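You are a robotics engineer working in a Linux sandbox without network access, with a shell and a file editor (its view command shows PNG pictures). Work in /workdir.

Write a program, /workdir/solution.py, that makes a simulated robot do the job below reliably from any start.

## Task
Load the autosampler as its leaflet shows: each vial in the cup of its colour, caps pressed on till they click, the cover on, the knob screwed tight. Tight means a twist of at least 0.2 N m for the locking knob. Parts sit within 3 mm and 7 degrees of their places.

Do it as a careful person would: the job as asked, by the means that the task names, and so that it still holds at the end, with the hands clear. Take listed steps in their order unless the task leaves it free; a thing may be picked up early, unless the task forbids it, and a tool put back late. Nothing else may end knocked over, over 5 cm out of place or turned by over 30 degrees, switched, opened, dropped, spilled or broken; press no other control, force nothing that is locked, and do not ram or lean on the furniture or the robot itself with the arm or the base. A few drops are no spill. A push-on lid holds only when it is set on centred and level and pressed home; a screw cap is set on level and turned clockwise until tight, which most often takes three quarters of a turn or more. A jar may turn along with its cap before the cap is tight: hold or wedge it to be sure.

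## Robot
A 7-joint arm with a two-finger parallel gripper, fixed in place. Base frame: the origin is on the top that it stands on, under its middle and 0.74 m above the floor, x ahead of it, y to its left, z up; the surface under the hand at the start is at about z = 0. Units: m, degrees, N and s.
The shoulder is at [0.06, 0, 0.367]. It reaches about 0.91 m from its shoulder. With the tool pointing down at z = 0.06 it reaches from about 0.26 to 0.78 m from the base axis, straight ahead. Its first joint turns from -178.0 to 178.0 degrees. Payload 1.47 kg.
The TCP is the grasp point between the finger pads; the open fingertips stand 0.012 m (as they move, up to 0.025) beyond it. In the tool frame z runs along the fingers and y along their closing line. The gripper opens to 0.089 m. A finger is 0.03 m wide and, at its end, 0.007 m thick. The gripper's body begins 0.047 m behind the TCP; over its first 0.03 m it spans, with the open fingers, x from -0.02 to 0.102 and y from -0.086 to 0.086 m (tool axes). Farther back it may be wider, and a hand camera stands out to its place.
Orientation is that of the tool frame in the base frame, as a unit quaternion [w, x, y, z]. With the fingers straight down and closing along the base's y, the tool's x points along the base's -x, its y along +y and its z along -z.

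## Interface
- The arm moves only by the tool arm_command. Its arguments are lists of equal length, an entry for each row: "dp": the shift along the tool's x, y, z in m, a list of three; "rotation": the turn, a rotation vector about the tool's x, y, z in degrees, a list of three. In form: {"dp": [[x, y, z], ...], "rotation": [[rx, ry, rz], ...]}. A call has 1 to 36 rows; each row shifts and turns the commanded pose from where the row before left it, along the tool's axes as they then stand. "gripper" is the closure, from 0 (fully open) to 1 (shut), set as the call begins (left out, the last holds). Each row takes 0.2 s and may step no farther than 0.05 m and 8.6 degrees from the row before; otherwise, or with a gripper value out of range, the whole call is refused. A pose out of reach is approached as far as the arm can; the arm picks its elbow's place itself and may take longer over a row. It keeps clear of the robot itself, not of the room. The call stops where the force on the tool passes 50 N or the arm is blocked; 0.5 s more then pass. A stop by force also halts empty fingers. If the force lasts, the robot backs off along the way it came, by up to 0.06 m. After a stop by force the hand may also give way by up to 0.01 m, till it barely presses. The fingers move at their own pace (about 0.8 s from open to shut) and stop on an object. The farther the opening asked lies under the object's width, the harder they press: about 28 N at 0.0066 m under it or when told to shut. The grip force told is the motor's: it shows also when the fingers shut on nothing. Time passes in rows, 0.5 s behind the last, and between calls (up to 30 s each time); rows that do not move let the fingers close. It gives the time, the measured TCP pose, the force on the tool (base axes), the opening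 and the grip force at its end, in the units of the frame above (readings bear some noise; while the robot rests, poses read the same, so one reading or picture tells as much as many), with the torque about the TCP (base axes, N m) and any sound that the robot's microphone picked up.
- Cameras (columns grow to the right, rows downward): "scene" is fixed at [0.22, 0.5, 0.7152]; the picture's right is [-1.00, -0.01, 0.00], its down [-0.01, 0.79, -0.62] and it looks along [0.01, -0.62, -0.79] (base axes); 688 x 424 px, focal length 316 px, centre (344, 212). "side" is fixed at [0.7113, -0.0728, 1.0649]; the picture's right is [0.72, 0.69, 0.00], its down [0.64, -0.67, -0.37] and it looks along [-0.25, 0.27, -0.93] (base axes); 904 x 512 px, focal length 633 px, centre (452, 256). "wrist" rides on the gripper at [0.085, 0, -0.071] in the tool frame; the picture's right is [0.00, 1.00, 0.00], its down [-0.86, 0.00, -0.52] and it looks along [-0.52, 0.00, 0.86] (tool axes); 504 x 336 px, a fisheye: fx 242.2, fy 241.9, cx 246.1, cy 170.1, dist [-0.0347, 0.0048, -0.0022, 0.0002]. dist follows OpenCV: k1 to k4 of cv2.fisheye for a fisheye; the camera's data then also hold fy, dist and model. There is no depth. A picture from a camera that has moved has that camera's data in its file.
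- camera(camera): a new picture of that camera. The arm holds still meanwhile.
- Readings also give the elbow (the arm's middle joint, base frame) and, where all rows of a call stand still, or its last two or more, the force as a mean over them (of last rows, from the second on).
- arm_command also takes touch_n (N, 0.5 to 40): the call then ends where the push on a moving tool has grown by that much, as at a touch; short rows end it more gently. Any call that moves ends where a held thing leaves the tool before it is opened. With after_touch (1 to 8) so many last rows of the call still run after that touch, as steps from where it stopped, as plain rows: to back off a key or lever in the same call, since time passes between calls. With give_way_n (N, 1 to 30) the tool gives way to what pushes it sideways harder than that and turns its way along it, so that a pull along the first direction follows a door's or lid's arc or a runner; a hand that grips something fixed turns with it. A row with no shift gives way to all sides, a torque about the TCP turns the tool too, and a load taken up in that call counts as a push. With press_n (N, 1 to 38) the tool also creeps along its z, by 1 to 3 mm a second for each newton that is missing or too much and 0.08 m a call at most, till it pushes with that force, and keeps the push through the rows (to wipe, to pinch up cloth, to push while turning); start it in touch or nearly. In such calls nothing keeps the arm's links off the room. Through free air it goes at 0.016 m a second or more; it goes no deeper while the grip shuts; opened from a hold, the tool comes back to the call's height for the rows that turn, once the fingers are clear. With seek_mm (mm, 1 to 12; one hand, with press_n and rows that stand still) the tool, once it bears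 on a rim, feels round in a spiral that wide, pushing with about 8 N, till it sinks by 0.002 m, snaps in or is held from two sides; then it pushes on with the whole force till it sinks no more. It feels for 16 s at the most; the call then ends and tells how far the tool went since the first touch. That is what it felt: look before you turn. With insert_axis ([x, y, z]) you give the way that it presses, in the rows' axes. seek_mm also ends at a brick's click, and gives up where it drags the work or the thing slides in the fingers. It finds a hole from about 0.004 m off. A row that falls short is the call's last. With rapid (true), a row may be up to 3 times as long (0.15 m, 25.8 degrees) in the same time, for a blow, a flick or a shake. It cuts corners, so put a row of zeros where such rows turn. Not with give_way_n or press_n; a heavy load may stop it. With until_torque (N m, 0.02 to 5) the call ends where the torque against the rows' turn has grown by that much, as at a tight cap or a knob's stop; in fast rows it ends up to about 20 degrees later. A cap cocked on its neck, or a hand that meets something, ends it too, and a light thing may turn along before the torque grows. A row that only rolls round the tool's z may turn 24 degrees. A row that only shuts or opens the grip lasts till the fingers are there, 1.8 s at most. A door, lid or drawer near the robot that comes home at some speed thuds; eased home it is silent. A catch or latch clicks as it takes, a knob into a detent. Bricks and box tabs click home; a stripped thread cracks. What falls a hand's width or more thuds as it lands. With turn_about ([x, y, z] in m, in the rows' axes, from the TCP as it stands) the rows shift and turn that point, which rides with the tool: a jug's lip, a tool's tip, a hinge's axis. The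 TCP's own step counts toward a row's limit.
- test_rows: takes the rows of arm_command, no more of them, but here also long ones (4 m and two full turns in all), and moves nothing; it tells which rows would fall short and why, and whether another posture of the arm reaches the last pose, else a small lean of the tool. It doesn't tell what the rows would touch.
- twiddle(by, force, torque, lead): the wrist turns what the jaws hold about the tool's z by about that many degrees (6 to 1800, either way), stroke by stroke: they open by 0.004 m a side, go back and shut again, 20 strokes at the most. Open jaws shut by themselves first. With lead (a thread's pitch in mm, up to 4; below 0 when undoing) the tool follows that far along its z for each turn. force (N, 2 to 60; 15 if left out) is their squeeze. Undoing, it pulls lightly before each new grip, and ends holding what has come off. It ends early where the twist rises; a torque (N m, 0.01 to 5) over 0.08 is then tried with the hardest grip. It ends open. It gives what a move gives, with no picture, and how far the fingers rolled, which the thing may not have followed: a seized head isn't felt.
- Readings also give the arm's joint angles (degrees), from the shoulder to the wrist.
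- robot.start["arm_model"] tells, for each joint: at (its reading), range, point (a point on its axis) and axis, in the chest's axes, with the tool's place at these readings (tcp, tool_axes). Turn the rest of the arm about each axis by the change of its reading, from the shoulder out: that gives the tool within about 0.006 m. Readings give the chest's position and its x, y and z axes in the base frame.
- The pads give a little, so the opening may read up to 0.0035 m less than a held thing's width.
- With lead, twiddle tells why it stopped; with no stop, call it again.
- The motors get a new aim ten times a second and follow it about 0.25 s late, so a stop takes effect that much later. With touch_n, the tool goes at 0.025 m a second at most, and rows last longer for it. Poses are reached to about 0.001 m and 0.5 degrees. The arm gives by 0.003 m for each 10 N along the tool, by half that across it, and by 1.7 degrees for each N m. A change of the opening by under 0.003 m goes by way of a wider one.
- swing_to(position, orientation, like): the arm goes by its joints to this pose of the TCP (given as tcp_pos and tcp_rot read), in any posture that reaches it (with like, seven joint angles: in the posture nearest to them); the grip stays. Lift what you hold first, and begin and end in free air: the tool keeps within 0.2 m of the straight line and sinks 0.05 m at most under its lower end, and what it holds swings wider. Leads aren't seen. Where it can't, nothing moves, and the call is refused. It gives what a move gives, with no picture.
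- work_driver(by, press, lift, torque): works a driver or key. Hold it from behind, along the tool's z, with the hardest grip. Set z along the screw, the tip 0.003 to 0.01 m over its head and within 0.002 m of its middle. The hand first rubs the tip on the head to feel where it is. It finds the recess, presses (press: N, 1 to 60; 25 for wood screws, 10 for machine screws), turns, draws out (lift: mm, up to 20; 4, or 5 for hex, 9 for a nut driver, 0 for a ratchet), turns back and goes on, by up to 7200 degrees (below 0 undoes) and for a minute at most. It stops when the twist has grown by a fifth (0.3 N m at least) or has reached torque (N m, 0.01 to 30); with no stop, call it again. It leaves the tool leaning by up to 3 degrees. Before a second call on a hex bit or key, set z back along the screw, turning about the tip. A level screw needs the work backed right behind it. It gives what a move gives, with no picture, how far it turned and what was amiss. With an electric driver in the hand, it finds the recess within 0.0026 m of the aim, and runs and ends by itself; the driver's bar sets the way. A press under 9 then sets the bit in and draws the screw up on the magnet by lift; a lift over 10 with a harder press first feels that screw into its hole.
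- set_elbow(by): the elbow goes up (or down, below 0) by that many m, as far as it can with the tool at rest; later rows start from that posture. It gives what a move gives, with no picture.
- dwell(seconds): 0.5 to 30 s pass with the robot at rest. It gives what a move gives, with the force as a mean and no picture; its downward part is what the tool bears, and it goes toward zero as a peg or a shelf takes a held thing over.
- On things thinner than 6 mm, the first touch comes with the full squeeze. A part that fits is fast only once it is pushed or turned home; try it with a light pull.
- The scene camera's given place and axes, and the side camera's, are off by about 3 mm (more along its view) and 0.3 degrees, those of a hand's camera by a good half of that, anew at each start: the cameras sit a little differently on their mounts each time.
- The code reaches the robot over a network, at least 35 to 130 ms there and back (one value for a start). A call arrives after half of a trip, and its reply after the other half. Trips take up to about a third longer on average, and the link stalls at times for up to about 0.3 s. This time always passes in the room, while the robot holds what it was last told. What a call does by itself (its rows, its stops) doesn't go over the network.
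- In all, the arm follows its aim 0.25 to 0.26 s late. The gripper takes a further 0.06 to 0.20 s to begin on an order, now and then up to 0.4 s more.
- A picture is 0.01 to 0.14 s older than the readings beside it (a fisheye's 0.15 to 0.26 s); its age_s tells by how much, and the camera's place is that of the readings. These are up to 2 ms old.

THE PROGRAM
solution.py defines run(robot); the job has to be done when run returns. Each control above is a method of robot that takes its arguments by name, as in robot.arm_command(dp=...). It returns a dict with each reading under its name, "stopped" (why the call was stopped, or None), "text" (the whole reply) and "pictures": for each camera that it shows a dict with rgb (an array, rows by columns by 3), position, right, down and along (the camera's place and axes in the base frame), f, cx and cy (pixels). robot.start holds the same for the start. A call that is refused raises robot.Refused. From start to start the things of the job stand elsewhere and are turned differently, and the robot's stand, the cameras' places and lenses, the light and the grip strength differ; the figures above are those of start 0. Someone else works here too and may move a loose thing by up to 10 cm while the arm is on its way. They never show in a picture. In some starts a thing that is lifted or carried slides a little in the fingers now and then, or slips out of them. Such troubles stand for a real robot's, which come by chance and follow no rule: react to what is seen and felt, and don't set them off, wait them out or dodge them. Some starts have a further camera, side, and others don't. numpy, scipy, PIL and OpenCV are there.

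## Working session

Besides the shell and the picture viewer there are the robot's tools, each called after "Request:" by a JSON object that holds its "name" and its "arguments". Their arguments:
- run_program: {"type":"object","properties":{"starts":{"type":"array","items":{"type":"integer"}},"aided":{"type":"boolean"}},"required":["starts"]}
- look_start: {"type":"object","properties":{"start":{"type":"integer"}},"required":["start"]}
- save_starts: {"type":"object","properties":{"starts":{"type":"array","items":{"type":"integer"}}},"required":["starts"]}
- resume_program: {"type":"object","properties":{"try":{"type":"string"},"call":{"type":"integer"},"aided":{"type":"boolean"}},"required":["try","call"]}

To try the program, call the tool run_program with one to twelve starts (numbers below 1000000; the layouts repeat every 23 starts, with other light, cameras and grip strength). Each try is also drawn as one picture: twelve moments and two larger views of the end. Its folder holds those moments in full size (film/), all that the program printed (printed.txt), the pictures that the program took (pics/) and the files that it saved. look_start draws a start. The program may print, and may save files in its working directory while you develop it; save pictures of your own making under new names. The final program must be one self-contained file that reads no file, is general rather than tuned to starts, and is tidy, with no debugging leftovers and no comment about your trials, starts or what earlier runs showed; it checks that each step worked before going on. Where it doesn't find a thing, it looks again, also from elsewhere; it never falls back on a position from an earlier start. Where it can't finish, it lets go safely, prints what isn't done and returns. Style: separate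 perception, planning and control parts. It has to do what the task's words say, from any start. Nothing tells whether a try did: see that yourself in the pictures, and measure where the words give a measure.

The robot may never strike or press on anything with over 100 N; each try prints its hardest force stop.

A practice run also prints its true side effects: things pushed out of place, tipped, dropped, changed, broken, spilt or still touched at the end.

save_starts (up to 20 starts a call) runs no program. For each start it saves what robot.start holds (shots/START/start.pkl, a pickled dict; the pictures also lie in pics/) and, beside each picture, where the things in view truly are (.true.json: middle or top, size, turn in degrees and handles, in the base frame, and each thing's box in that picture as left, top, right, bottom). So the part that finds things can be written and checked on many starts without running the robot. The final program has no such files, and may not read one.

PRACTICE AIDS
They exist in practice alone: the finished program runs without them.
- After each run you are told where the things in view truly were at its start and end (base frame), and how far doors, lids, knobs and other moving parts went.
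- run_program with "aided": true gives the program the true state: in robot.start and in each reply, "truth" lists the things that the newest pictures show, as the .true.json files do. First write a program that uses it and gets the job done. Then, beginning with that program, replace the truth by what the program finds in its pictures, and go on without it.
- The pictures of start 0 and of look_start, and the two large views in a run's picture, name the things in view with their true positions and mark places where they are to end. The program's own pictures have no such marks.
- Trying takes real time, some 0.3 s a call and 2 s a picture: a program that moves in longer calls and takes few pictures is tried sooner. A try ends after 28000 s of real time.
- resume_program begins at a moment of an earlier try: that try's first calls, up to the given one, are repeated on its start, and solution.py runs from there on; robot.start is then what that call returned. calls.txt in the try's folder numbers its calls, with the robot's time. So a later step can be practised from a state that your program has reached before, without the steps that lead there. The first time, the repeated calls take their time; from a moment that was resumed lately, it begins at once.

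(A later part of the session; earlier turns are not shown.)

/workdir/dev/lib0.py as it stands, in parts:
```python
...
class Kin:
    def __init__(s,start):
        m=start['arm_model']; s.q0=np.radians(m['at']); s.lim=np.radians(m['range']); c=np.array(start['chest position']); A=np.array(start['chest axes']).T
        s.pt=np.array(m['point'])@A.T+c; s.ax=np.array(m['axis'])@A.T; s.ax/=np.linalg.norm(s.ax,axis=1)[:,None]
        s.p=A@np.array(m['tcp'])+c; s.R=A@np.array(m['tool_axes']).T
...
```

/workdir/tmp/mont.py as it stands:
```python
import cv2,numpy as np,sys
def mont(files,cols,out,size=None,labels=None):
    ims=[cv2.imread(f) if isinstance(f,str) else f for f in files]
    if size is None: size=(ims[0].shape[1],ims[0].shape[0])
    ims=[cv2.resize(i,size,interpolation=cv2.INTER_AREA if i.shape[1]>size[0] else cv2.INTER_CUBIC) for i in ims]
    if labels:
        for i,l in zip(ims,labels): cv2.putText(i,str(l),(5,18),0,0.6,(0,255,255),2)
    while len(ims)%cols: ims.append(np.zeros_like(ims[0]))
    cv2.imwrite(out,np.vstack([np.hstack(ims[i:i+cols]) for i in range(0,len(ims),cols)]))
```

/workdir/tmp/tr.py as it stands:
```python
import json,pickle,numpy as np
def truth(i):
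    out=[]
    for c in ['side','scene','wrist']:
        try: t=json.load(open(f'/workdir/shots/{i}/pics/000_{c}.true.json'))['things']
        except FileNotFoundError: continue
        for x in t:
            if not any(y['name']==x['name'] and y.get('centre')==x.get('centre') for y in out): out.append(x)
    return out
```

View /workdir/tmp/m1.png

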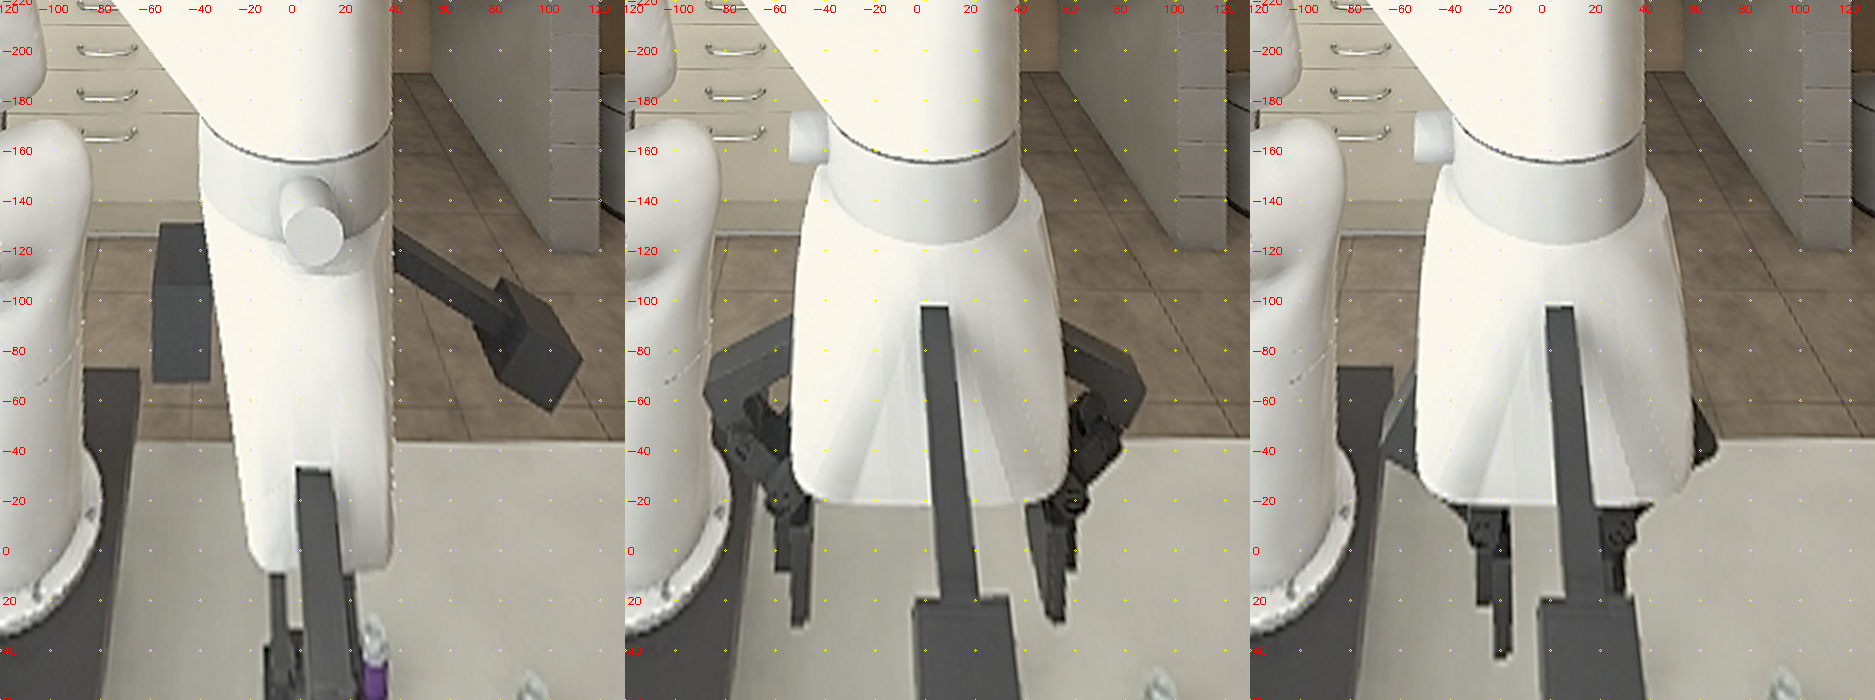

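```bash
cd /workdir; cat > dev/p0_head.py <<'E'
"""Load the autosampler as its leaflet shows.

Order of work: carousel onto the drive, each vial into the cup of its colour,
caps pressed on, cover on, knob screwed tight.

Sections: geometry, dimensions, perception, planning, control, the job.
Lengths are in metres, angles in degrees and poses are 4x4 matrices.
"""
import functools
import itertools
import re
from dataclasses import dataclass, replace

import cv2
import numpy as np
from scipy.spatial.transform import Rotation

# =============================================================================
# Geometry
# =============================================================================

UP = np.array([0.0, 0.0, 1.0])


def frame(position=(0, 0, 0), rotation=None):
    pose = np.eye(4)
    pose[:3, 3] = position
    if rotation is not None:
        pose[:3, :3] = rotation
    return pose


def turn(x=0.0, y=0.0, z=0.0):
    """Rotation matrix of a rotation vector in degrees."""
    return Rotation.from_rotvec([x, y, z], degrees=True).as_matrix()


def twist(vector):
    """Pose from a shift and a rotation vector."""
    return frame(vector[:3], turn(*vector[3:]))


def inverse(pose):
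    return frame(-pose[:3, :3].T @ pose[:3, 3], pose[:3, :3].T)


def apply(pose, points):
    return np.asarray(points, float) @ pose[:3, :3].T + pose[:3, 3]


def shifted(pose, shift):
    return frame(pose[:3, 3] + shift, pose[:3, :3])


def unit(vectors):
    vectors = np.asarray(vectors, float)
    return vectors / (np.linalg.norm(vectors, axis=-1, keepdims=True) + 1e-12)


def wrap(angle):
    return (angle + 180.0) % 360.0 - 180.0


def bearing(vector):
    return float(np.degrees(np.arctan2(vector[1], vector[0])))


def heading(angle):
    return np.array([np.cos(np.radians(angle)), np.sin(np.radians(angle)), 0.0])


def angle_between(a, b):
    return float(np.degrees(np.arccos(np.clip(unit(a) @ unit(b), -1.0, 1.0))))


def rotation_between(a, b):
    """Rotation vector, in the axes of pose a, that turns a into b."""
    return Rotation.from_matrix(a[:3, :3].T @ b[:3, :3]).as_rotvec(degrees=True)


def level_distance(a, b):
    return float(np.hypot(a[0] - b[0], a[1] - b[1]))


def grid(*axes):
    """All combinations of the given coordinates, one point to a row."""
    return np.stack(np.meshgrid(*axes, indexing="ij"), -1).reshape(-1, len(axes))


def spread(reach, step):
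    count = int(np.ceil(reach / step))
    return np.arange(-count, count + 1) * step


E
cat > dev/p1_dims.py <<'E'
# =============================================================================
# Dimensions
# =============================================================================

@dataclass(frozen=True, eq=False)
class Shape:
    """A part built of upright cylinders, in a frame at the middle of its foot.

    solids: (x, y, radius, bottom, top)
    rings: (x, y, radius, height) of the circles that show as edges
    lines: straight edges, each a pair of points
    skin: (radius, bottom, top) of the band that bears the part's colour
    """
    solids: tuple
    rings: tuple
    lines: tuple = ()
    skin: tuple = ()

    @property
    def radius(self):
        return max(solid[2] for solid in self.solids)

    @property
    def height(self):
        return max(solid[4] for solid in self.solids)


def rectangle(x0, x1, y0, y1, z):
    corners = [(x0, y0, z), (x1, y0, z), (x1, y1, z), (x0, y1, z)]
    return tuple(zip(corners, corners[1:] + corners[:1]))


# The station's frame lies on the bench under the spindle: x runs along the
# tray, y toward the leaflet, and the index pin stands on the -y side.
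TRAY = (-0.350, 0.350, -0.200, 0.120)
TRAY_FLOOR, TRAY_LIP, TRAY_LIP_WIDTH = 0.006, 0.010, 0.004
BENCH = (-0.62, 0.62, -0.47, 0.30)
HOUSING_HALF, HOUSING_TOP = 0.085, 0.042
PLATTER_TOP, SPINDLE_TOP = 0.048, 0.144
PIN_Y, PIN_TOP = -0.032, 0.062
LEAFLET_X, LEAFLET_FOOT, LEAFLET_LEAN, LEAFLET_LENGTH = (-0.25, 0.18), 0.15, 28.0, 0.32
WALL_Y = 0.34

CUP_PLACES = [0.060 * heading(45.0 * k - 90.0) for k in range(8)]
CUP_FLOOR, CUP_TOP = 0.008, 0.026
HUB_TOP = 0.066

DRIVE = Shape(
    solids=((0, 0, 0.006, PLATTER_TOP, 0.094), (0, 0, 0.004, 0.094, SPINDLE_TOP - 0.001),
            (0, PIN_Y, 0.0025, PLATTER_TOP, PIN_TOP)),
    rings=((0, 0, 0.050, PLATTER_TOP), (0, PIN_Y, 0.0025, PIN_TOP), (0, -0.079, 0.003, HOUSING_TOP)))
STATION = Shape(
    solids=(), rings=((0, 0, 0.050, PLATTER_TOP),),
    lines=rectangle(*TRAY, TRAY_FLOOR) + rectangle(-0.083, 0.083, -0.083, 0.083, HOUSING_TOP))
CAROUSEL = Shape(
    solids=((0, 0, 0.016, CUP_FLOOR, HUB_TOP), (0, 0, 0.072, 0.0, CUP_FLOOR))
    + tuple((x, y, 0.0148, CUP_FLOOR, CUP_TOP) for x, y, _ in CUP_PLACES),
    rings=((0, 0, 0.016, HUB_TOP), (0, 0, 0.0043, HUB_TOP))
    + tuple((x, y, r, CUP_TOP) for x, y, _ in CUP_PLACES for r in (0.0148, 0.0118)))
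COVER = Shape(
    solids=((0, 0, 0.020, 0.003, 0.018), (0, 0, 0.078, 0.0, 0.003)),
    rings=((0, 0, 0.020, 0.018), (0, 0, 0.020, 0.003), (0, 0, 0.0043, 0.018), (0, 0, 0.078, 0.003)))
VIAL = Shape(
    solids=((0, 0, 0.011, 0.0, 0.040), (0, 0, 0.008, 0.040, 0.052)),
    rings=((0, 0, 0.011, 0.005), (0, 0, 0.011, 0.038), (0, 0, 0.008, 0.052), (0, 0, 0.011, 0.0)),
    skin=(0.011, 0.007, 0.036))
CAP = Shape(
    solids=((0, 0, 0.012, 0.0, 0.012),),
    rings=((0, 0, 0.012, 0.0), (0, 0, 0.012, 0.012), (0, 0, 0.0045, 0.012)),
    skin=(0.012, 0.002, 0.010))
KNOB = Shape(
    solids=((0, 0, 0.016, 0.0, 0.020),),
    rings=((0, 0, 0.016, 0.0), (0, 0, 0.016, 0.020)),
    skin=(0.016, 0.003, 0.017))

# The hand, in the tool frame.
CAMERA_MOUNT = frame([0.085, 0.0, -0.071],
                     np.array([[0.0, 1.0, 0.0], [-0.8554, 0.0, -0.518], [-0.518, 0.0, 0.8554]]).T)
FULL_GAP = 0.089
PAD_HALF_WIDTH = 0.016


def fingertip(gap):
    """How far the fingertips stand beyond the TCP at this opening."""
    return float(np.sqrt(0.055 ** 2 - (gap / 2 - 0.009) ** 2)) - 0.0299


def hand_boxes(gap):
    """The hand as boxes, each a pair of opposite corners."""
    tip, half = fingertip(gap), gap / 2
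    finger = [(PAD_HALF_WIDTH, 0.007, tip - 0.022, tip), (PAD_HALF_WIDTH, 0.013, tip - 0.042, tip - 0.021),
              (0.019, 0.020, tip - 0.053, tip - 0.039), (0.019, 0.040, -0.095, tip - 0.053)]
    boxes = []
    for width, thickness, back, front in finger:
        boxes.append([(-width, half, back), (width, half + thickness, front)])
        boxes.append([(-width, -half - thickness, back), (width, -half, front)])
    boxes += [[(-0.021, -0.052, -0.080), (0.032, 0.052, -0.047)],
              [(-0.039, -0.052, -0.170), (0.039, 0.052, -0.080)],
              [(-0.061, -0.030, -0.125), (-0.030, 0.030, -0.075)],
              [(0.035, -0.008, -0.130), (0.085, 0.008, -0.085)],
              [(0.070, -0.018, -0.105), (0.113, 0.018, -0.060)]]
    return np.array(boxes)


E
cat > dev/p2_view.py <<'E'
# =============================================================================
# Perception: pictures and outline fitting
# =============================================================================

def sample(image, pixels):
    """Interpolated values of an image at an array of pixel positions."""
    flat = np.asarray(pixels, np.float32).reshape(-1, 2)
    rows = len(flat) // 1024 + 1
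    padded = np.zeros((rows * 1024, 2), np.float32)
    padded[:len(flat)] = flat
    values = cv2.remap(image, padded.reshape(rows, 1024, 2), None, cv2.INTER_LINEAR)
    return values.reshape(rows * 1024, -1)[:len(flat)].reshape(np.shape(pixels)[:-1] + image.shape[2:])


def behind_boxes(points, eye, boxes):
    """Whether the line of sight from the eye to each point crosses a box."""
    way = (points - eye)[:, None, :] + 1e-9
    a, b = (boxes[:, 0] - eye) / way, (boxes[:, 1] - eye) / way
    enter, leave = np.minimum(a, b).max(-1), np.maximum(a, b).min(-1)
    return ((enter < leave) & (enter > 0) & (enter < 1)).any(-1)


def behind_solids(points, eye, solids, margin):
    """Whether the line of sight from each point to the eye crosses a cylinder."""
    if not len(solids):
        return np.zeros(len(points), bool)
    solids = np.asarray(solids, float)
    way = (eye - points)[:, None, :] + 1e-9
    a = (solids[:, 3] - margin - points[:, None, 2]) / way[..., 2]
    b = (solids[:, 4] + margin - points[:, None, 2]) / way[..., 2]
    enter, leave = np.maximum(np.minimum(a, b), 0.0), np.minimum(np.maximum(a, b), 1.0)
    offset = points[:, None, :2] - solids[:, :2]
    nearest = np.clip(-(offset * way[..., :2]).sum(-1) / (way[..., :2] ** 2).sum(-1), enter, leave)
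    miss = np.linalg.norm(offset + nearest[..., None] * way[..., :2], axis=-1)
    return ((enter < leave) & (miss < solids[:, 2] + margin)).any(-1)


class View:
    """One picture with its camera. A wrist picture also knows the hand in it."""

    def __init__(self, picture, gap=None, mount_error=np.eye(4)):
        axes = np.array([picture["right"], picture["down"], picture["along"]], float).T
        self.given = frame(picture["position"], Rotation.from_matrix(axes).as_matrix())
        self.pose = self.given @ mount_error
        self.focal = np.array([picture["f"], picture.get("fy", picture["f"])], float)
        self.centre = np.array([picture["cx"], picture["cy"]], float)
        self.lens = np.array(picture["dist"], float) if picture.get("model") == "fisheye" else None
        self.rgb = np.asarray(picture["rgb"], np.float32)
        self.gap = gap

    @property
    def eye(self):
        return self.pose[:3, 3]

    @property
    def tool(self):
        return self.given @ inverse(CAMERA_MOUNT)

    def _distort(self, angle):
        return 1.0 + np.polyval(np.append(self.lens[::-1], 0.0), angle ** 2)

    def project(self, points, pose=None):
        local = apply(inverse(self.pose if pose is None else pose), points)
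        if self.lens is None:
            return local[..., :2] / np.maximum(local[..., 2:], 1e-3) * self.focal + self.centre
        radial = np.hypot(local[..., 0], local[..., 1]) + 1e-12
        angle = np.minimum(np.arctan2(radial, local[..., 2]), 1.5)
        return local[..., :2] * (angle * self._distort(angle) / radial)[..., None] * self.focal + self.centre

    def rays(self, pixels):
        flat = (np.asarray(pixels, float) - self.centre) / self.focal
        radial = np.linalg.norm(flat, axis=-1, keepdims=True) + 1e-12
        if self.lens is None:
            angle = np.arctan(radial)
        else:
            angle = radial
            for _ in range(5):
                angle = radial / self._distort(angle)
        return np.concatenate([flat / radial * np.sin(angle), np.cos(angle)], -1) @ self.pose[:3, :3].T

    def on_plane(self, pixels, height):
        """Where the pixels' rays meet a level plane; far away if they point upward."""
        rays = self.rays(pixels)
        return self.eye + rays * (height - self.eye[2]) / np.minimum(rays[..., 2:], -1e-3)

    def pixel_size(self, point):
        return float(np.linalg.norm(point - self.eye) / self.focal[0])

    def in_frame(self, pixels):
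        rows, columns = self.rgb.shape[:2]
        inside = ((pixels > 3) & (pixels < (columns - 4, rows - 4))).all(-1)
        if self.lens is not None:
            inside &= np.linalg.norm(pixels - (columns / 2, rows / 2), axis=-1) < 0.475 * columns
        return inside

    def sees(self, points, margin=0.002):
        """Whether points are in the frame and not behind the hand, grown by the margin."""
        seen = self.in_frame(self.project(points))
        if self.gap is not None:
            to_tool = inverse(self.tool)
            boxes = hand_boxes(self.gap)[:9] + np.array([-margin, margin])[:, None]
            seen &= ~behind_boxes(apply(to_tool, points), apply(to_tool, self.eye), boxes)
        return seen

    @functools.cached_property
    def gradients(self):
        smooth = cv2.GaussianBlur(self.rgb, (0, 0), 0.6)
        return [cv2.Scharr(smooth, -1, dx, 1 - dx) / 32.0 for dx in (1, 0)]

    @functools.cached_property
    def edge_field(self):
        """Edge direction as a doubled-angle vector, of length 1 on any clear edge."""
        gx, gy = self.gradients
        xx, yy, xy = (gx * gx).sum(-1), (gy * gy).sum(-1), (gx * gy).sum(-1)
        floor = max(8.0 * float(np.percentile((xx + yy)[self.rgb.sum(-1) > 60], 35)), 6.0)
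        return np.dstack([xx - yy, 2 * xy]) / (xx + yy + floor)[..., None]


def contour(shape, eye, spacing):
    """Points and tangents of the edges that a shape shows to an eye in its frame."""
    points, tangents = [], []
    for x, y, radius, z in shape.rings:
        angles = np.linspace(0, 2 * np.pi, int(np.clip(6.3 * radius / spacing, 10, 90)), endpoint=False)
        outward = np.stack([np.cos(angles), np.sin(angles), 0 * angles], -1)
        points.append((x, y, z) + radius * outward)
        tangents.append(np.cross(UP, outward))
    lines = list(shape.lines)
    for x, y, radius, bottom, top in shape.solids:
        distance = level_distance(eye, (x, y))
        if distance > 1.5 * radius and top - bottom > 0.009:
            for side in (-1, 1):
                angle = bearing(eye[:2] - (x, y)) + side * np.degrees(np.arccos(radius / distance))
                foot = (x, y, 0.0) + radius * heading(angle)
                lines.append((foot + bottom * UP, foot + top * UP))
    for start, end in np.array(lines, float).reshape(-1, 2, 3):
        seen_length = np.linalg.norm(np.cross(end - start, unit(eye - start)))
        count = int(min(seen_length / spacing, 40))
        points.append(start + ((np.arange(count) + 0.5) / max(count, 1))[:, None] * (end - start))
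        tangents.append(np.tile(unit(end - start), (count, 1)))
    points, tangents = np.concatenate(points), np.concatenate(tangents)
    shown = ~behind_solids(points, eye, shape.solids, -0.0003)
    return points[shown], tangents[shown]


def unobstructed(view, points, others, held=False):
    """Which points show in a view, given the other (shape, pose) pairs around."""
    shown = view.sees(points, -0.002 if held else 0.002)
    for shape, pose in others:
        to_shape = inverse(pose)
        shown &= ~behind_solids(apply(to_shape, points), apply(to_shape, view.eye), shape.solids, 0.001)
    return shown


def outline(shape, pose, view, others=(), held=False):
    """The visible edge points of a shape, their normals in the picture, and the visible share."""
    points, tangents = contour(shape, apply(inverse(pose), view.eye), 2.5 * view.pixel_size(pose[:3, 3]))
    shown = unobstructed(view, apply(pose, points), others, held)
    points, tangents = points[shown], tangents[shown]
    along = unit(view.project(apply(pose, points + 1e-4 * tangents)) - view.project(apply(pose, points)))
    return points, along[:, ::-1] * (1, -1), float(shown.mean())


def edge_agreement(view, pixels, normals):
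    """How well the picture's edges follow an outline: 1 for a full match, 0 for none."""
    doubled = np.stack([normals[:, 0] ** 2 - normals[:, 1] ** 2, 2 * normals[:, 0] * normals[:, 1]], -1)
    return (sample(view.edge_field, pixels) * doubled).sum(-1).mean(-1)


def match(shape, pose, views, shifts=np.zeros((1, 3)), others=(), held=False):
    """Edge agreement of a shape for each shift, averaged over the views that show it."""
    total, weights = np.zeros(len(shifts)), 0.0
    for view in views:
        points, normals, share = outline(shape, pose, view, others, held)
        if share > 0.3 and len(points) > 8:
            pixels = view.project(apply(pose, points) + shifts[:, None])
            weight = share * np.sqrt(len(points))
            total += weight * edge_agreement(view, pixels, normals)
            weights += weight
    return total / max(weights, 1e-9)


def nearest_edges(view, pixels, normals, reach):
    """Offset to the best edge along each normal, in pixels, and a weight for it."""
    steps = spread(reach + 0.5, 0.25)
    probes = pixels[:, None] + steps[:, None] * normals[:, None]
    gx, gy = (sample(image, probes) for image in view.gradients)
    nx, ny = normals[:, None, :1], normals[:, None, 1:]
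    across = np.linalg.norm(gx * nx + gy * ny, axis=-1)
    along = np.linalg.norm(gx * ny - gy * nx, axis=-1)
    before, middle, after = across[:, :-4], across[:, 2:-2], across[:, 4:]
    peaks = (middle >= before) & (middle >= after) & (middle > 1.5 * along[:, 2:-2])
    merit = peaks * np.sqrt(middle) * np.exp(-(steps[2:-2] / reach) ** 2)
    at = np.arange(len(pixels)), merit.argmax(1)
    bend = np.minimum(before[at] - 2 * middle[at] + after[at], -1e-6)
    offset = steps[2:-2][at[1]] + np.clip(0.25 * (before[at] - after[at]) / bend, -0.5, 0.5)
    return offset, peaks[at] * middle[at] / (middle[at] + 6.0)


@dataclass
class Unknown:
    """A shape whose pose is sought. Each row of play is a twist by which it may be off."""
    shape: Shape
    pose: np.ndarray
    play: np.ndarray
    others: tuple = ()
    held: bool = False


def play(x=0.0, y=0.0, z=0.0, roll=0.0, pitch=0.0, yaw=0.0):
    rows = np.diag([x, y, z, roll, pitch, yaw])
    return rows[rows.any(1)]


def fit(unknowns, views, mount_play=play(), reaches=(3.0, 2.0, 1.5, 1.2)):
    """Move the unknowns, and the camera on its mount, until the outlines lie on the edges."""
    starts, cameras = [u.pose for u in unknowns], [view.pose for view in views]
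    plays = [u.play for u in unknowns] + [mount_play]
    cuts = np.cumsum([len(rows) for rows in plays])

    def moves(values):
        return [twist(part @ rows) for part, rows in zip(np.split(values, cuts[:-1]), plays)]

    def misses(values, pairs):
        *own, mount = moves(values)
        return np.concatenate([
            ((views[v].project(apply(starts[k] @ own[k], points), cameras[v] @ mount) - edges) * normals).sum(1)
            for k, v, points, normals, edges, _ in pairs])

    values = np.zeros(cuts[-1])
    for reach in reaches:
        pairs = []
        for (k, unknown), (v, view) in itertools.product(enumerate(unknowns), enumerate(views)):
            points, normals, _ = outline(unknown.shape, unknown.pose, view, unknown.others, unknown.held)
            if len(points) > 5:
                pixels = view.project(apply(unknown.pose, points))
                offsets, weights = nearest_edges(view, pixels, normals, reach)
                pairs.append((k, v, points, normals, pixels + offsets[:, None] * normals, weights))
        if not pairs:
            return
        miss, strength = misses(values, pairs), np.concatenate([pair[-1] for pair in pairs])
        slopes = np.stack([misses(values + 0.01 * row, pairs) - miss for row in np.eye(len(values))], 1) / 0.01
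        step = np.zeros_like(values)
        for _ in range(5):
            weights = strength / (1 + ((miss + slopes @ step) / (0.35 * reach)) ** 2)
            weighted = slopes.T * weights
            step = -np.linalg.solve(weighted @ slopes + np.eye(len(values)), weighted @ miss + values)
        values = values + step
        *own, mount = moves(values)
        for unknown, start, move in zip(unknowns, starts, own):
            unknown.pose = start @ move
        for view, camera in zip(views, cameras):
            view.pose = camera @ mount


def refine(shape, pose, views, rows, others=(), held=False):
    unknown = Unknown(shape, pose, rows, others, held)
    fit([unknown], views)
    return unknown.pose


def slide(shape, pose, views, reach, others=()):
    """The level shift of a shape, within reach, that matches the views best."""
    step = max(1.2 * min(view.pixel_size(pose[:3, 3]) for view in views), reach / 20)
    shifts = grid(spread(reach, step), spread(reach, step), [0.0])
    scores = match(shape, pose, views, shifts, others)
    return shifted(pose, shifts[scores.argmax()]), float(scores.max())


def rough_station(views):
    """Where the dark tray with its white housing best explains the pictures."""
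    cell, half = 0.008, 55
    xs, ys = np.arange(-0.7, 1.45, cell), np.arange(-1.3, 1.3, cell)
    points = grid(xs, ys, [0.02])
    evidence = np.zeros(len(points), np.float32)
    for view in views:
        seen = view.sees(points)
        colours = sample(cv2.GaussianBlur(view.rgb, (0, 0), 1.0), view.project(points[seen])) + 5.0
        brightness = colours.mean(1)
        light = brightness > np.percentile(brightness, 75)
        balanced = colours / np.median(colours[light] / brightness[light, None], 0)
        grey = np.exp(-(np.ptp(balanced, axis=1) / brightness / 0.2) ** 2)
        evidence[seen] += grey * np.tanh(3.0 * np.log(brightness / (0.55 * np.median(brightness[light]))))
    evidence = evidence.reshape(len(xs), len(ys))
    offsets = grid(spread(half * cell, cell), spread(half * cell, cell), [0.0])
    distance = np.hypot(points[:, 0], points[:, 1]).reshape(evidence.shape)
    best = (-np.inf, None)
    for yaw in np.arange(0.0, 360.0, 3.0):
        x, y, _ = (offsets @ turn(z=yaw)).T
        beyond = np.maximum.reduce([TRAY[0] - x, x - TRAY[1], TRAY[2] - y, y - TRAY[3]])
        template = np.where(beyond < 0, -1.0, (beyond < 0.05) * 1.0)
        template[np.maximum(abs(x), abs(y)) < HOUSING_HALF] = 3.0
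        side = int(np.sqrt(len(template)))
        scores = cv2.filter2D(evidence, -1, template.reshape(side, side).astype(np.float32),
                              borderType=cv2.BORDER_CONSTANT)
        scores[(distance < 0.25) | (distance > 0.9)] = -np.inf
        i, j = np.unravel_index(scores.argmax(), scores.shape)
        if scores[i, j] > best[0]:
            best = (scores[i, j], frame([xs[i], ys[j], 0.0], turn(z=yaw)))
    return best[1]


E
cat > dev/devutil.py <<'E'
import sys,json,glob,pickle,time,os,subprocess
sys.path.insert(0,'/workdir/tmp')
from mont import mont
for _f in sorted(glob.glob('/workdir/dev/p[0-9]_*.py')): exec(compile(open(_f).read(),_f,'exec'))
np.set_printoptions(precision=4,suppress=True,linewidth=170)
def loadpic(path):
    d=json.load(open(path[:-4]+'.json')); d['rgb']=cv2.imread(path)[...,::-1].copy(); return d
def draw(view,items,scale=2,crop=None):
    im=cv2.resize(np.clip(view.rgb,0,255).astype(np.uint8)[...,::-1],None,fx=scale,fy=scale,interpolation=cv2.INTER_CUBIC)
    for it in items:
        s,p=it[:2]
        pts,_,_=outline(s,p,view,held=len(it)>2 and it[2] is True)
        if len(pts)==0: continue
        uv=(view.project(apply(p,pts))+0.5)*scale-0.5
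        for u in uv: cv2.circle(im,(int(u[0]*16),int(u[1]*16)),12,(255,0,255),-1,cv2.LINE_AA,4)
        if len(it)>2 and isinstance(it[2],str): cv2.putText(im,it[2],(int(uv[:,0].max()),int(uv[:,1].min())),0,0.45,(0,255,255),1)
    if crop is not None:
        c=((view.project(np.array(crop[0]))+0.5)*scale).astype(int); h=crop[1]
        im=cv2.copyMakeBorder(im,h,h,h,h,0)[max(c[1],0):max(c[1],0)+2*h,max(c[0],0):max(c[0],0)+2*h]
        if im.shape[:2]!=(2*h,2*h): im=np.zeros((2*h,2*h,3),np.uint8)
    return im
E
cat > tmp/t1.py <<'E'
exec(open('/workdir/dev/devutil.py').read())
from tr import truth
for i in range(40):
    d=pickle.load(open(f'shots/{i}/start.pkl','rb'))
    cov=[x for x in truth(i) if x['name']=='carousel cover'][0]
    T=frame(cov['centre'][:2]+[0],turn(z=cov['yaw']))@frame([-0.195,-0.025,0])
    out=[]
    for cams in (('scene','wrist','side'),('scene','wrist')):
        t=time.time()
        S=rough_station([View(d['pictures'][c],0.089 if c=='wrist' else None) for c in cams])
        E=inverse(T)@S; out.append((np.round(E[:2,3]*1e3).tolist(),round(bearing(E[:2,0]))))
    w=View(d['pictures']['wrist']); q=d['tcp_rot']; tool=frame(d['tcp_pos'],Rotation.from_quat(q[1:]+q[:1]).as_matrix())
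    M=inverse(tool)@w.given
    print(i,np.round(T[:2,3],3),cov['yaw'],out,round(time.time()-t,1),M[:3,3]*1e3,np.round(rotation_between(CAMERA_MOUNT,M),2),w.focal,w.centre)
E
python3 tmp/t1.py
```

```text
0 [0.45  0.325] 0.0 [([2.0, -1.0], 0), ([2.0, -1.0], 0)] 1.2 [ 84.4   0.4 -70.9] [-0.   -0.01 -0.  ] [242.2 241.9] [246.1 170.1]
1 [ 0.45  -0.375] -180.0 [([-10.0, -3.0], 0), ([-10.0, -3.0], 0)] 1.2 [ 84.2  -0.8 -71.1] [ 0.07 -0.01  0.03] [242.2 241.9] [246.1 170.1]
2 [ 0.5   -0.125] 180.0 [([-0.0, -1.0], 0), ([-0.0, -1.0], 0)] 1.2 [ 85.0982   0.9702 -70.9   ] [ 0.05 -0.09  0.01] [242.2 241.9] [246.1 170.1]
3 [0.375 0.45 ] -90.0 [([-2.0, 5.0], 0), ([-2.0, 5.0], 0)] 1.2 [ 84.5   0.7 -70.9] [ 0.06  0.04 -0.05] [242.2 241.9] [246.1 170.1]
4 [ 0.5   -0.325] 180.0 [([-8.0, -1.0], 0), ([-8.0, -9.0], 0)] 1.0 [ 84.   -0.2 -71. ] [-0.01  0.02 -0.06] [242.2 241.9] [246.1 170.1]
5 [0.45  0.375] 0.0 [([-6.0, 5.0], 0), ([-6.0, -3.0], 0)] 1.1 [ 84.3  -0.7 -71.1] [ 0.06 -0.06  0.03] [242.2 241.9] [246.1 170.1]
6 [0.583 0.053] -135.0 [([-3.0, 4.0], 0), ([3.0, 9.0], 0)] 1.1 [ 84.1  -0.8 -71. ] [ 0.04 -0.1   0.12] [242.2 241.9] [246.1 170.1]
7 [ 0.5   -0.225] 180.0 [([-0.0, 3.0], 0), ([-8.0, 3.0], 0)] 1.1 [ 85.001  -0.43  -71.   ] [0.08 0.   0.03] [242.2 241.9] [246.1 170.1]
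8 [0.583 0.053] -135.0 [([3.0, -2.0], 0), ([-3.0, -8.0], 0)] 1.2 [ 84.2  -0.2 -71. ] [0.07 0.02 0.06] [242.2 241.9] [246.1 170.1]
9 [0.375 0.45 ] -90.0 [([-2.0, 5.0], 0), ([6.0, 5.0], 0)] 1.1 [ 85.   -0.6 -70.8] [-0.05  0.1  -0.03] [242.2 241.9] [246.1 170.1]
10 [0.45  0.375] 0.0 [([2.0, -3.0], 0), ([-6.0, -3.0], 0)] 1.1 [ 84.5   0.1 -70.7] [ 0.11 -0.01  0.01] [242.2 241.9] [246.1 170.1]
11 [0.583 0.053] -135.0 [([-3.0, -8.0], 0), ([-3.0, -8.0], 0)] 1.2 [ 84.1  -0.3 -70.7] [-0.   -0.11  0.06] [242.2 241.9] [246.1 170.1]
12 [ 0.512 -0.017] -135.0 [([-1.0, 4.0], 0), ([-1.0, 4.0], 0)] 1.1 [ 84.1   0.  -71.2] [-0.02  0.08 -0.05] [242.2 241.9] [246.1 170.1]
13 [0.583 0.124] -135.0 [([2.0, -3.0], 0), ([2.0, -3.0], 0)] 1.0 [ 85.7   0.1 -70.9] [ 0.09 -0.    0.  ] [242.2 241.9] [246.1 170.1]
14 [0.45  0.325] 0.0 [([2.0, -1.0], 0), ([2.0, -1.0], -3)] 1.0 [ 86.0576  -0.1424 -71.2721] [ 0.15 -0.06 -0.03] [242.2 241.9] [246.1 170.1]
15 [ 0.5   -0.225] 180.0 [([-0.0, 3.0], 0), ([-8.0, 3.0], 0)] 1.0 [ 86.   -0.2 -71. ] [0.06 0.06 0.02] [242.2 241.9] [246.1 170.1]
16 [0.583 0.124] -135.0 [([-4.0, -8.0], 0), ([-4.0, -8.0], 0)] 1.0 [ 84.6   0.7 -71.1] [ 0.06 -0.05 -0.15] [242.2 241.9] [246.1 170.1]
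17 [0.583 0.053] -135.0 [([-3.0, 4.0], 0), ([-3.0, 4.0], 0)] 1.2 [ 84.5  -0.8 -71. ] [ 0.14 -0.04 -0.08] [242.2 241.9] [246.1 170.1]
18 [0.583 0.053] -135.0 [([-3.0, -8.0], 0), ([-3.0, -8.0], 0)] 1.2 [ 86.    0.3 -71.3] [ 0.05 -0.08 -0.06] [242.2 241.9] [246.1 170.1]
19 [ 0.512 -0.017] -135.0 [([-1.0, -7.0], 0), ([-7.0, -1.0], 0)] 1.0 [ 86.   -0.3 -71. ] [ 0.06 -0.06 -0.06] [242.2 241.9] [246.1 170.1]
20 [ 0.45  -0.375] -180.0 [([-2.0, 5.0], 0), ([-10.0, 5.0], 0)] 1.1 [ 84.1   0.5 -71.1] [ 0.06 -0.01  0.06] [242.2 241.9] [246.1 170.1]
21 [0.512 0.195] -135.0 [([2.0, 7.0], 0), ([2.0, 7.0], 0)] 1.1 [ 85.3  -1.  -71.2] [ 0.14  0.02 -0.02] [242.2 241.9] [246.1 170.1]
22 [ 0.5   -0.325] 180.0 [([-0.0, -1.0], 0), ([-8.0, 7.0], 0)] 1.1 [ 84.5   0.5 -71.1] [ 0.03  0.01 -0.03] [242.2 241.9] [246.1 170.1]
23 [0.45  0.325] 0.0 [([2.0, -1.0], 0), ([-6.0, -9.0], 0)] 1.2 [ 85.7   0.6 -70.9] [ 0.14 -0.07  0.09] [242.2 241.9] [246.1 170.1]
24 [ 0.45  -0.375] -180.0 [([-2.0, -3.0], 0), ([-2.0, -3.0], 0)] 1.0 [ 84.2   0.4 -71. ] [ 0.1  -0.04  0.02] [242.2 241.9] [246.1 170.1]
25 [ 0.5   -0.125] 180.0 [([-8.0, 7.0], 3), ([-8.0, -9.0], 0)] 1.0 [ 85.8   1.  -71.1] [ 0.07 -0.01  0.04] [242.2 241.9] [246.1 170.1]
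26 [0.375 0.45 ] -90.0 [([-2.0, 5.0], 0), ([-2.0, 5.0], 0)] 1.0 [ 86.    0.4 -70.9] [ 0.04 -0.1  -0.01] [242.2 241.9] [246.1 170.1]
27 [ 0.5   -0.325] 180.0 [([-0.0, -1.0], 0), ([-0.0, -1.0], 0)] 1.1 [ 84.501  -0.431 -70.7  ] [ 0.15 -0.05  0.03] [242.2 241.9] [246.1 170.1]
28 [0.45  0.375] 0.0 [([2.0, -3.0], 0), ([2.0, -3.0], 0)] 1.0 [ 85.1  -0.8 -71.1] [ 0.06 -0.02 -0.  ] [242.2 241.9] [246.1 170.1]
29 [0.583 0.053] -135.0 [([3.0, -2.0], 0), ([-3.0, 4.0], 0)] 1.1 [ 85.7   0.4 -71.1] [ 0.03 -0.03 -0.06] [242.2 241.9] [246.1 170.1]
30 [ 0.5   -0.225] 180.0 [([-0.0, 3.0], 0), ([-8.0, 11.0], 0)] 1.1 [ 85.8  -0.2 -71. ] [ 0.03 -0.09 -0.07] [242.2 241.9] [246.1 170.1]
31 [0.583 0.053] -135.0 [([3.0, -2.0], 0), ([3.0, -2.0], 0)] 1.1 [ 85.7  -0.4 -70.8] [0.01 0.09 0.07] [242.2 241.9] [246.1 170.1]
32 [0.375 0.45 ] -90.0 [([-2.0, 5.0], 3), ([6.0, 5.0], 0)] 1.1 [ 84.8  -0.7 -71.1] [ 0.07  0.07 -0.02] [242.2 241.9] [246.1 170.1]
33 [0.45  0.375] 0.0 [([2.0, 5.0], 0), ([2.0, 5.0], 0)] 1.1 [ 85.3   0.7 -70.9] [ 0.11 -0.05 -0.05] [242.2 241.9] [246.1 170.1]
34 [0.583 0.053] -135.0 [([-3.0, 4.0], 0), ([3.0, -2.0], 0)] 1.1 [ 84.7   0.6 -71. ] [0.08 0.08 0.03] [242.2 241.9] [246.1 170.1]
35 [ 0.512 -0.017] -135.0 [([-1.0, 4.0], 0), ([-1.0, 4.0], 0)] 1.2 [ 85.2976  -1.2706 -70.8   ] [-0.01  0.03 -0.14] [242.2 241.9] [246.1 170.1]
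36 [0.583 0.124] -135.0 [([-4.0, 3.0], 0), ([-4.0, 3.0], 0)] 1.1 [ 85.5   0.3 -70.7] [ 0.01 -0.01 -0.01] [242.2 241.9] [246.1 170.1]
37 [0.45  0.325] 0.0 [([2.0, -1.0], 0), ([2.0, -1.0], 0)] 0.9 [ 85.9  -0.2 -71.1] [ 0.18 -0.06  0.1 ] [242.2 241.9] [246.1 170.1]
38 [ 0.5   -0.225] 180.0 [([-8.0, 3.0], 0), ([-8.0, 3.0], 0)] 0.9 [ 85.1  -0.7 -71.2] [ 0.08  0.09 -0.02] [242.2 241.9] [246.1 170.1]
39 [0.583 0.124] -135.0 [([2.0, -3.0], 0), ([2.0, -3.0], 0)] 0.9 [ 84.9  -0.6 -70.9] [ 0.11 -0.03  0.09] [242.2 241.9] [246.1 170.1]
```

```bash
cd /workdir; cat > tmp/t2.py <<'E'
exec(open('/workdir/dev/devutil.py').read())
D='runs/004_start0/'
F=sorted(glob.glob(D+'pics/*wrist.png'))[1:]
L=open(D+'printed.txt').read().split('\n'); poses=[]; cur=None
for i,l in enumerate(L):
    if l.startswith('['): cur=[eval(x+']') for x in l.split(']')[:2]]
    if i and L[i-1].startswith('look'): poses.append(cur)
for f,(p,q) in zip(F,poses):
    v=View(loadpic(f)); tool=frame(p,Rotation.from_quat(q[1:]+q[:1]).as_matrix())
    d=v.tool[:3,3]-tool[:3,3]
    print(f[-13:-10],p,'base',np.round(d*1e3,1),'tool',np.round(tool[:3,:3].T@d*1e3,1),np.round(rotation_between(tool,v.tool),2))
E
python3 tmp/t2.py
cat > tmp/t3.py <<'E'
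exec(open('/workdir/dev/devutil.py').read())
D='runs/004_start0/pics/'
V={n:View(loadpic(D+f'{n:03d}_wrist.png'),0.089) for n in (6,9,13,17,20,24,27,32,35,41,44,48,51,57,61)}
dr=Unknown(DRIVE,frame([0.45,0.325,0]),play(.003,.003,.002,yaw=2)); ca=Unknown(CAROUSEL,frame([0.245,0.35,0.006]),play(.003,.003,.002,yaw=2))
vs=[V[n] for n in (6,9,13,17,20,24,27,32)]
t=time.time()
fit([dr,ca],vs,play(.002,.002,.002,.2,.2,.2),reaches=(3,3,2,1.5,1.2,1.2))
M=inverse(vs[0].given)@vs[0].pose
print(time.time()-t,dr.pose[:3,3],bearing(dr.pose[:2,0]),ca.pose[:3,3],bearing(ca.pose[:2,0]),'mount',CAMERA_MOUNT[:3,:3]@M[:3,3]*1e3,rotation_between(np.eye(4),M))
for v in V.values(): v.pose=v.given@M
for n in (6,9,13,17,20,24,27,32):
    v=V[n]; o=[]
    for u in (dr,ca):
        p=refine(u.shape,u.pose,[v],play(.003,.003,0,yaw=2)); o+=[np.round((p-u.pose)[:2,3]*1e3,2),round(match(u.shape,u.pose,[v])[0],2)]
    print(n,*o)
def ringfit(pose,x,y,r,z,views,solids=(),fixz=False):
    from scipy.optimize import least_squares
    x0=np.array([r,z])
    for reach in (2,1.5,1.2):
        obs=[]
        for v in views:
            s=Shape(solids=(),rings=((x,y,x0[0],x0[1]),))
            pts,nr,_=outline(s,pose,v)
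            if len(pts)<3: continue
            keep=~behind_solids(pts,apply(inverse(pose),v.eye),solids,-0.0008); pts,nr=pts[keep],nr[keep]
            if len(pts)<3: continue
            px=v.project(apply(pose,pts)); o,w=nearest_edges(v,px,nr,reach); obs.append((v,unit((pts-(x,y,0))*(1,1,0)),nr,px+o[:,None]*nr,w))
        f=lambda a:np.concatenate([((v.project(apply(pose,(x,y,a[1]))+a[0]*u@pose[:3,:3].T)-e)*n).sum(1)*np.sqrt(w) for v,u,n,e,w in obs]+[[(a[1]-z)*(1e6 if fixz else 0)]])
        x0=least_squares(f,x0,loss='cauchy',f_scale=0.3,x_scale=1e-3).x
    return np.round(x0*1e3,2),round(float(np.median(abs(f(x0)))),2)
cv=[V[n] for n in (20,24,27,6,9,13)]
for r in DRIVE.rings: print('drive',r,ringfit(dr.pose,*r,vs[:4],DRIVE.solids))
print('tip',ringfit(dr.pose,0,0,.0035,.144,vs[:4]))
for r in CAROUSEL.rings[:8]+((0,0,.072,.008),(0,0,.078,.008),(0,-.032,.003,.008)): print('car',np.round(r,4),ringfit(ca.pose,*r,cv,CAROUSEL.solids))
items=[(DRIVE,dr.pose),(CAROUSEL,ca.pose)]
for name,s,p,ns in [('cover',COVER,(0.645,0.35,0.006),(35,32,6,9,13,44)),('knob',KNOB,(0.742,0.167,.006),(41,44,32)),('cap',CAP,(0.513,0.199,.006),(44,48,57,17)),('red',CAP,(0.36,0.159,.006),(57,61,17)),('green',VIAL,(0.442,0.055,0),(51,48,61,17)),('purple',VIAL,(0.335,0.024,0),(51,61)),('brown',VIAL,(0.372,0.205,0.006),(57,61,17)),('blank',VIAL,(0.526,0.092,0),(44,48,51,17)),('yellow',VIAL,(0.131,0.327,0.006),(20,24,27))]:
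    w=[V[n] for n in ns]; P,_=slide(s,frame(p),w,0.006); P=refine(s,P,w,play(.002,.002)); items.append((s,P))
    print(name,P[:3,3],[round(match(s,P,[v])[0],2) for v in w],[ringfit(P,*r,w,s.solids) for r in s.rings])
mont([draw(V[n],items,2) for n in (13,24,35,41,44,51)],2,'tmp/m1.png')
E
python3 tmp/t3.py
```

```text
006 [0.4447, 0.3583, 0.1474] base [ 0.4  0.3 -0.2] tool [-0.3 -0.4  0.2] [0.06 0.1  0.02]
009 [0.4451, 0.3872, 0.1342] base [ 0.7 -0.3 -0.1] tool [ 0.2 -0.7  0.2] [0.04 0.12 0.03]
013 [0.4456, 0.3114, 0.1474] base [ 0.4  0.5 -0.3] tool [-0.3 -0.4  0.6] [ 0.03  0.14 -0.07]
017 [0.4527, 0.3349, 0.1502] base [0.7 0.4 0.1] tool [-0.7  0.4  0.1] [ 0.05 -0.08  0.01]
020 [0.2451, 0.4011, 0.1342] base [ 0.5 -0.  -0.2] tool [-0.1 -0.5  0.2] [0.09 0.07 0.03]
024 [0.2451, 0.357, 0.1472] base [ 0.6  0.2 -0.2] tool [-0.2 -0.6  0.2] [-0.05  0.09  0.04]
027 [0.2449, 0.3109, 0.14] base [ 0.7  0.5 -0.2] tool [-0.3 -0.7  0.4] [ 0.06  0.12 -0.  ]
032 [0.4447, 0.3001, 0.2501] base [ 0.5  0.3 -0. ] tool [-0.5 -0.3  0. ] [0.07 0.06 0.09]
035 [0.6374, 0.3362, 0.109] base [ 0.6  0.5 -0.2] tool [-0.6 -0.3  0.6] [ 0.07  0.1  -0.06]
037 [0.6374, 0.3362, 0.109] base [ 0.6  0.5 -0.2] tool [-0.6 -0.3  0.6] [ 0.07  0.1  -0.06]
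041 [0.7463, 0.1636, 0.0816] base [0.6 0.2 0. ] tool [-0.4  0.4  0.1] [0.01 0.02 0.  ]
044 [0.5806, 0.1999, 0.0886] base [0.3 0.4 0. ] tool [-0.2  0.4 -0. ] [-0.03  0.04 -0.02]
048 [0.5309, 0.0799, 0.0994] base [ 0.4  0.6 -0. ] tool [-0.4  0.6  0. ] [ 0.    0.03 -0.03]
051 [0.4487, 0.0438, 0.0914] base [ 0.6  0.4 -0.1] tool [0.  0.7 0.1] [-0.05 -0.02  0.01]
057 [0.3718, 0.2285, 0.0943] base [ 1.1  0.2 -0.1] tool [-0.2 -1.1  0.2] [0.07 0.1  0.04]
061 [0.3098, 0.0732, 0.1116] base [ 0.5  0.3 -0.3] tool [-0.3 -0.5  0.4] [ 0.12  0.13 -0.07]
0.7417590618133545 [ 0.4506  0.3252 -0.001 ] 0.23452007419505677 [0.2454 0.3499 0.0079] -0.04084065912535772 mount [ 1.3468 -0.0002  0.1178] [ 0.0377 -0.0125  0.0456]
6 [0.17 0.99] 0.63 [-0.13  0.08] 0.8
9 [-0.35  0.19] 0.68 [-0.18  0.06] 0.82
13 [0.03 0.17] 0.73 [-0.08 -0.41] 0.7
17 [0.31 0.01] 0.65 [0. 0.] 0.0
20 [ 0.05 -0.6 ] 0.68 [-0.02 -0.02] 0.88
24 [-0.12 -0.19] 0.8 [ 0.08 -0.02] 0.86
27 [-0.61 -0.21] 0.65 [-0.02  0.11] 0.77
32 [ 0.13 -1.22] 0.55 [0.13 0.17] 0.77
drive (0, 0, 0.05, 0.048) (array([49.36, 48.65]), 0.4)
drive (0, -0.032, 0.0025, 0.062) (array([ 2.4 , 60.98]), 0.14)
drive (0, -0.079, 0.003, 0.042) (array([ 2.9 , 43.73]), 0.08)
tip (array([  3.78, 144.85]), 0.01)
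car [0.    0.    0.016 0.066] (array([16.44, 64.49]), 0.19)
car [0.     0.     0.0043 0.066 ] (array([ 4.1 , 64.56]), 0.0)
car [ 0.     -0.06    0.0148  0.026 ] (array([14.91, 26.46]), 0.2)
car [ 0.     -0.06    0.0118  0.026 ] (array([11.34, 25.76]), 0.21)
car [ 0.0424 -0.0424  0.0148  0.026 ] (array([14.82, 26.25]), 0.13)
car [ 0.0424 -0.0424  0.0118  0.026 ] (array([11.61, 26.02]), 0.35)
car [0.06   0.     0.0148 0.026 ] (array([15.02, 26.22]), 0.13)
car [0.06   0.     0.0118 0.026 ] (array([11.28, 25.77]), 0.17)
car [0.    0.    0.072 0.008] (array([72.53,  9.1 ]), 0.0)
car [0.    0.    0.078 0.008] (array([78.02,  6.21]), 0.11)
car [ 0.    -0.032  0.003  0.008] (array([3.35, 6.64]), 0.0)
cover [0.645  0.3498 0.006 ] [np.float64(0.89), np.float64(0.92), np.float64(0.93), np.float64(0.93), np.float64(0.89), np.float64(0.9)] [(array([20.82, 17.28]), 0.24), (array([20.86,  4.49]), 0.22), (array([ 3.87, 18.44]), 0.19), (array([78.13,  2.92]), 0.19)]
knob [0.738  0.1673 0.006 ] [np.float64(0.72), np.float64(0.88), np.float64(0.87)] [(array([15.1 , -1.14]), 0.13), (array([15.02, 17.85]), 0.0)]
cap [0.5135 0.1994 0.006 ] [np.float64(0.97), np.float64(0.92), np.float64(0.91), np.float64(0.9)] [(array([11.66,  0.77]), 0.15), (array([11.68, 11.53]), 0.28), (array([ 4.34, 12.49]), 0.16)]
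red [0.3607 0.1592 0.006 ] [np.float64(0.96), np.float64(0.9), np.float64(0.76)] [(array([11.38, -0.09]), 0.04), (array([11.73, 11.15]), 0.11), (array([ 4.36, 11.69]), 0.11)]
green [0.4434 0.0551 0.    ] [np.float64(0.66), np.float64(0.71), np.float64(0.66), np.float64(0.63)] [(array([11.12,  6.97]), 0.18), (array([11.17, 39.94]), 0.33), (array([ 7.86, 52.15]), 0.15), (array([10.89,  0.74]), 0.04)]
purple [0.3362 0.0244 0.    ] [np.float64(0.48), np.float64(0.65)] [(array([11.26,  7.62]), 0.21), (array([11.35, 40.55]), 0.09), (array([ 7.95, 51.87]), 0.11), (array([11.14,  5.96]), 0.11)]
brown [0.3731 0.2055 0.006 ] [np.float64(0.65), np.float64(0.45), np.float64(0.54)] [(array([10.97,  6.88]), 0.29), (array([10.97, 40.47]), 0.15), (array([ 8.36, 52.05]), 0.14), (array([11.82,  2.32]), 0.16)]
blank [0.527  0.0927 0.    ] [np.float64(0.48), np.float64(0.57), np.float64(0.35), np.float64(0.26)] [(array([11.55,  7.63]), 0.15), (array([11.25, 40.4 ]), 0.31), (array([ 7.51, 52.4 ]), 0.24), (array([10.94,  1.1 ]), 0.03)]
yellow [0.1306 0.3273 0.006 ] [np.float64(0.68), np.float64(0.75), np.float64(0.51)] [(array([10.87,  6.3 ]), 0.23), (array([11.27, 40.17]), 0.1), (array([ 8.66, 51.11]), 0.18), (array([11.87,  1.11]), 0.18)]
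```

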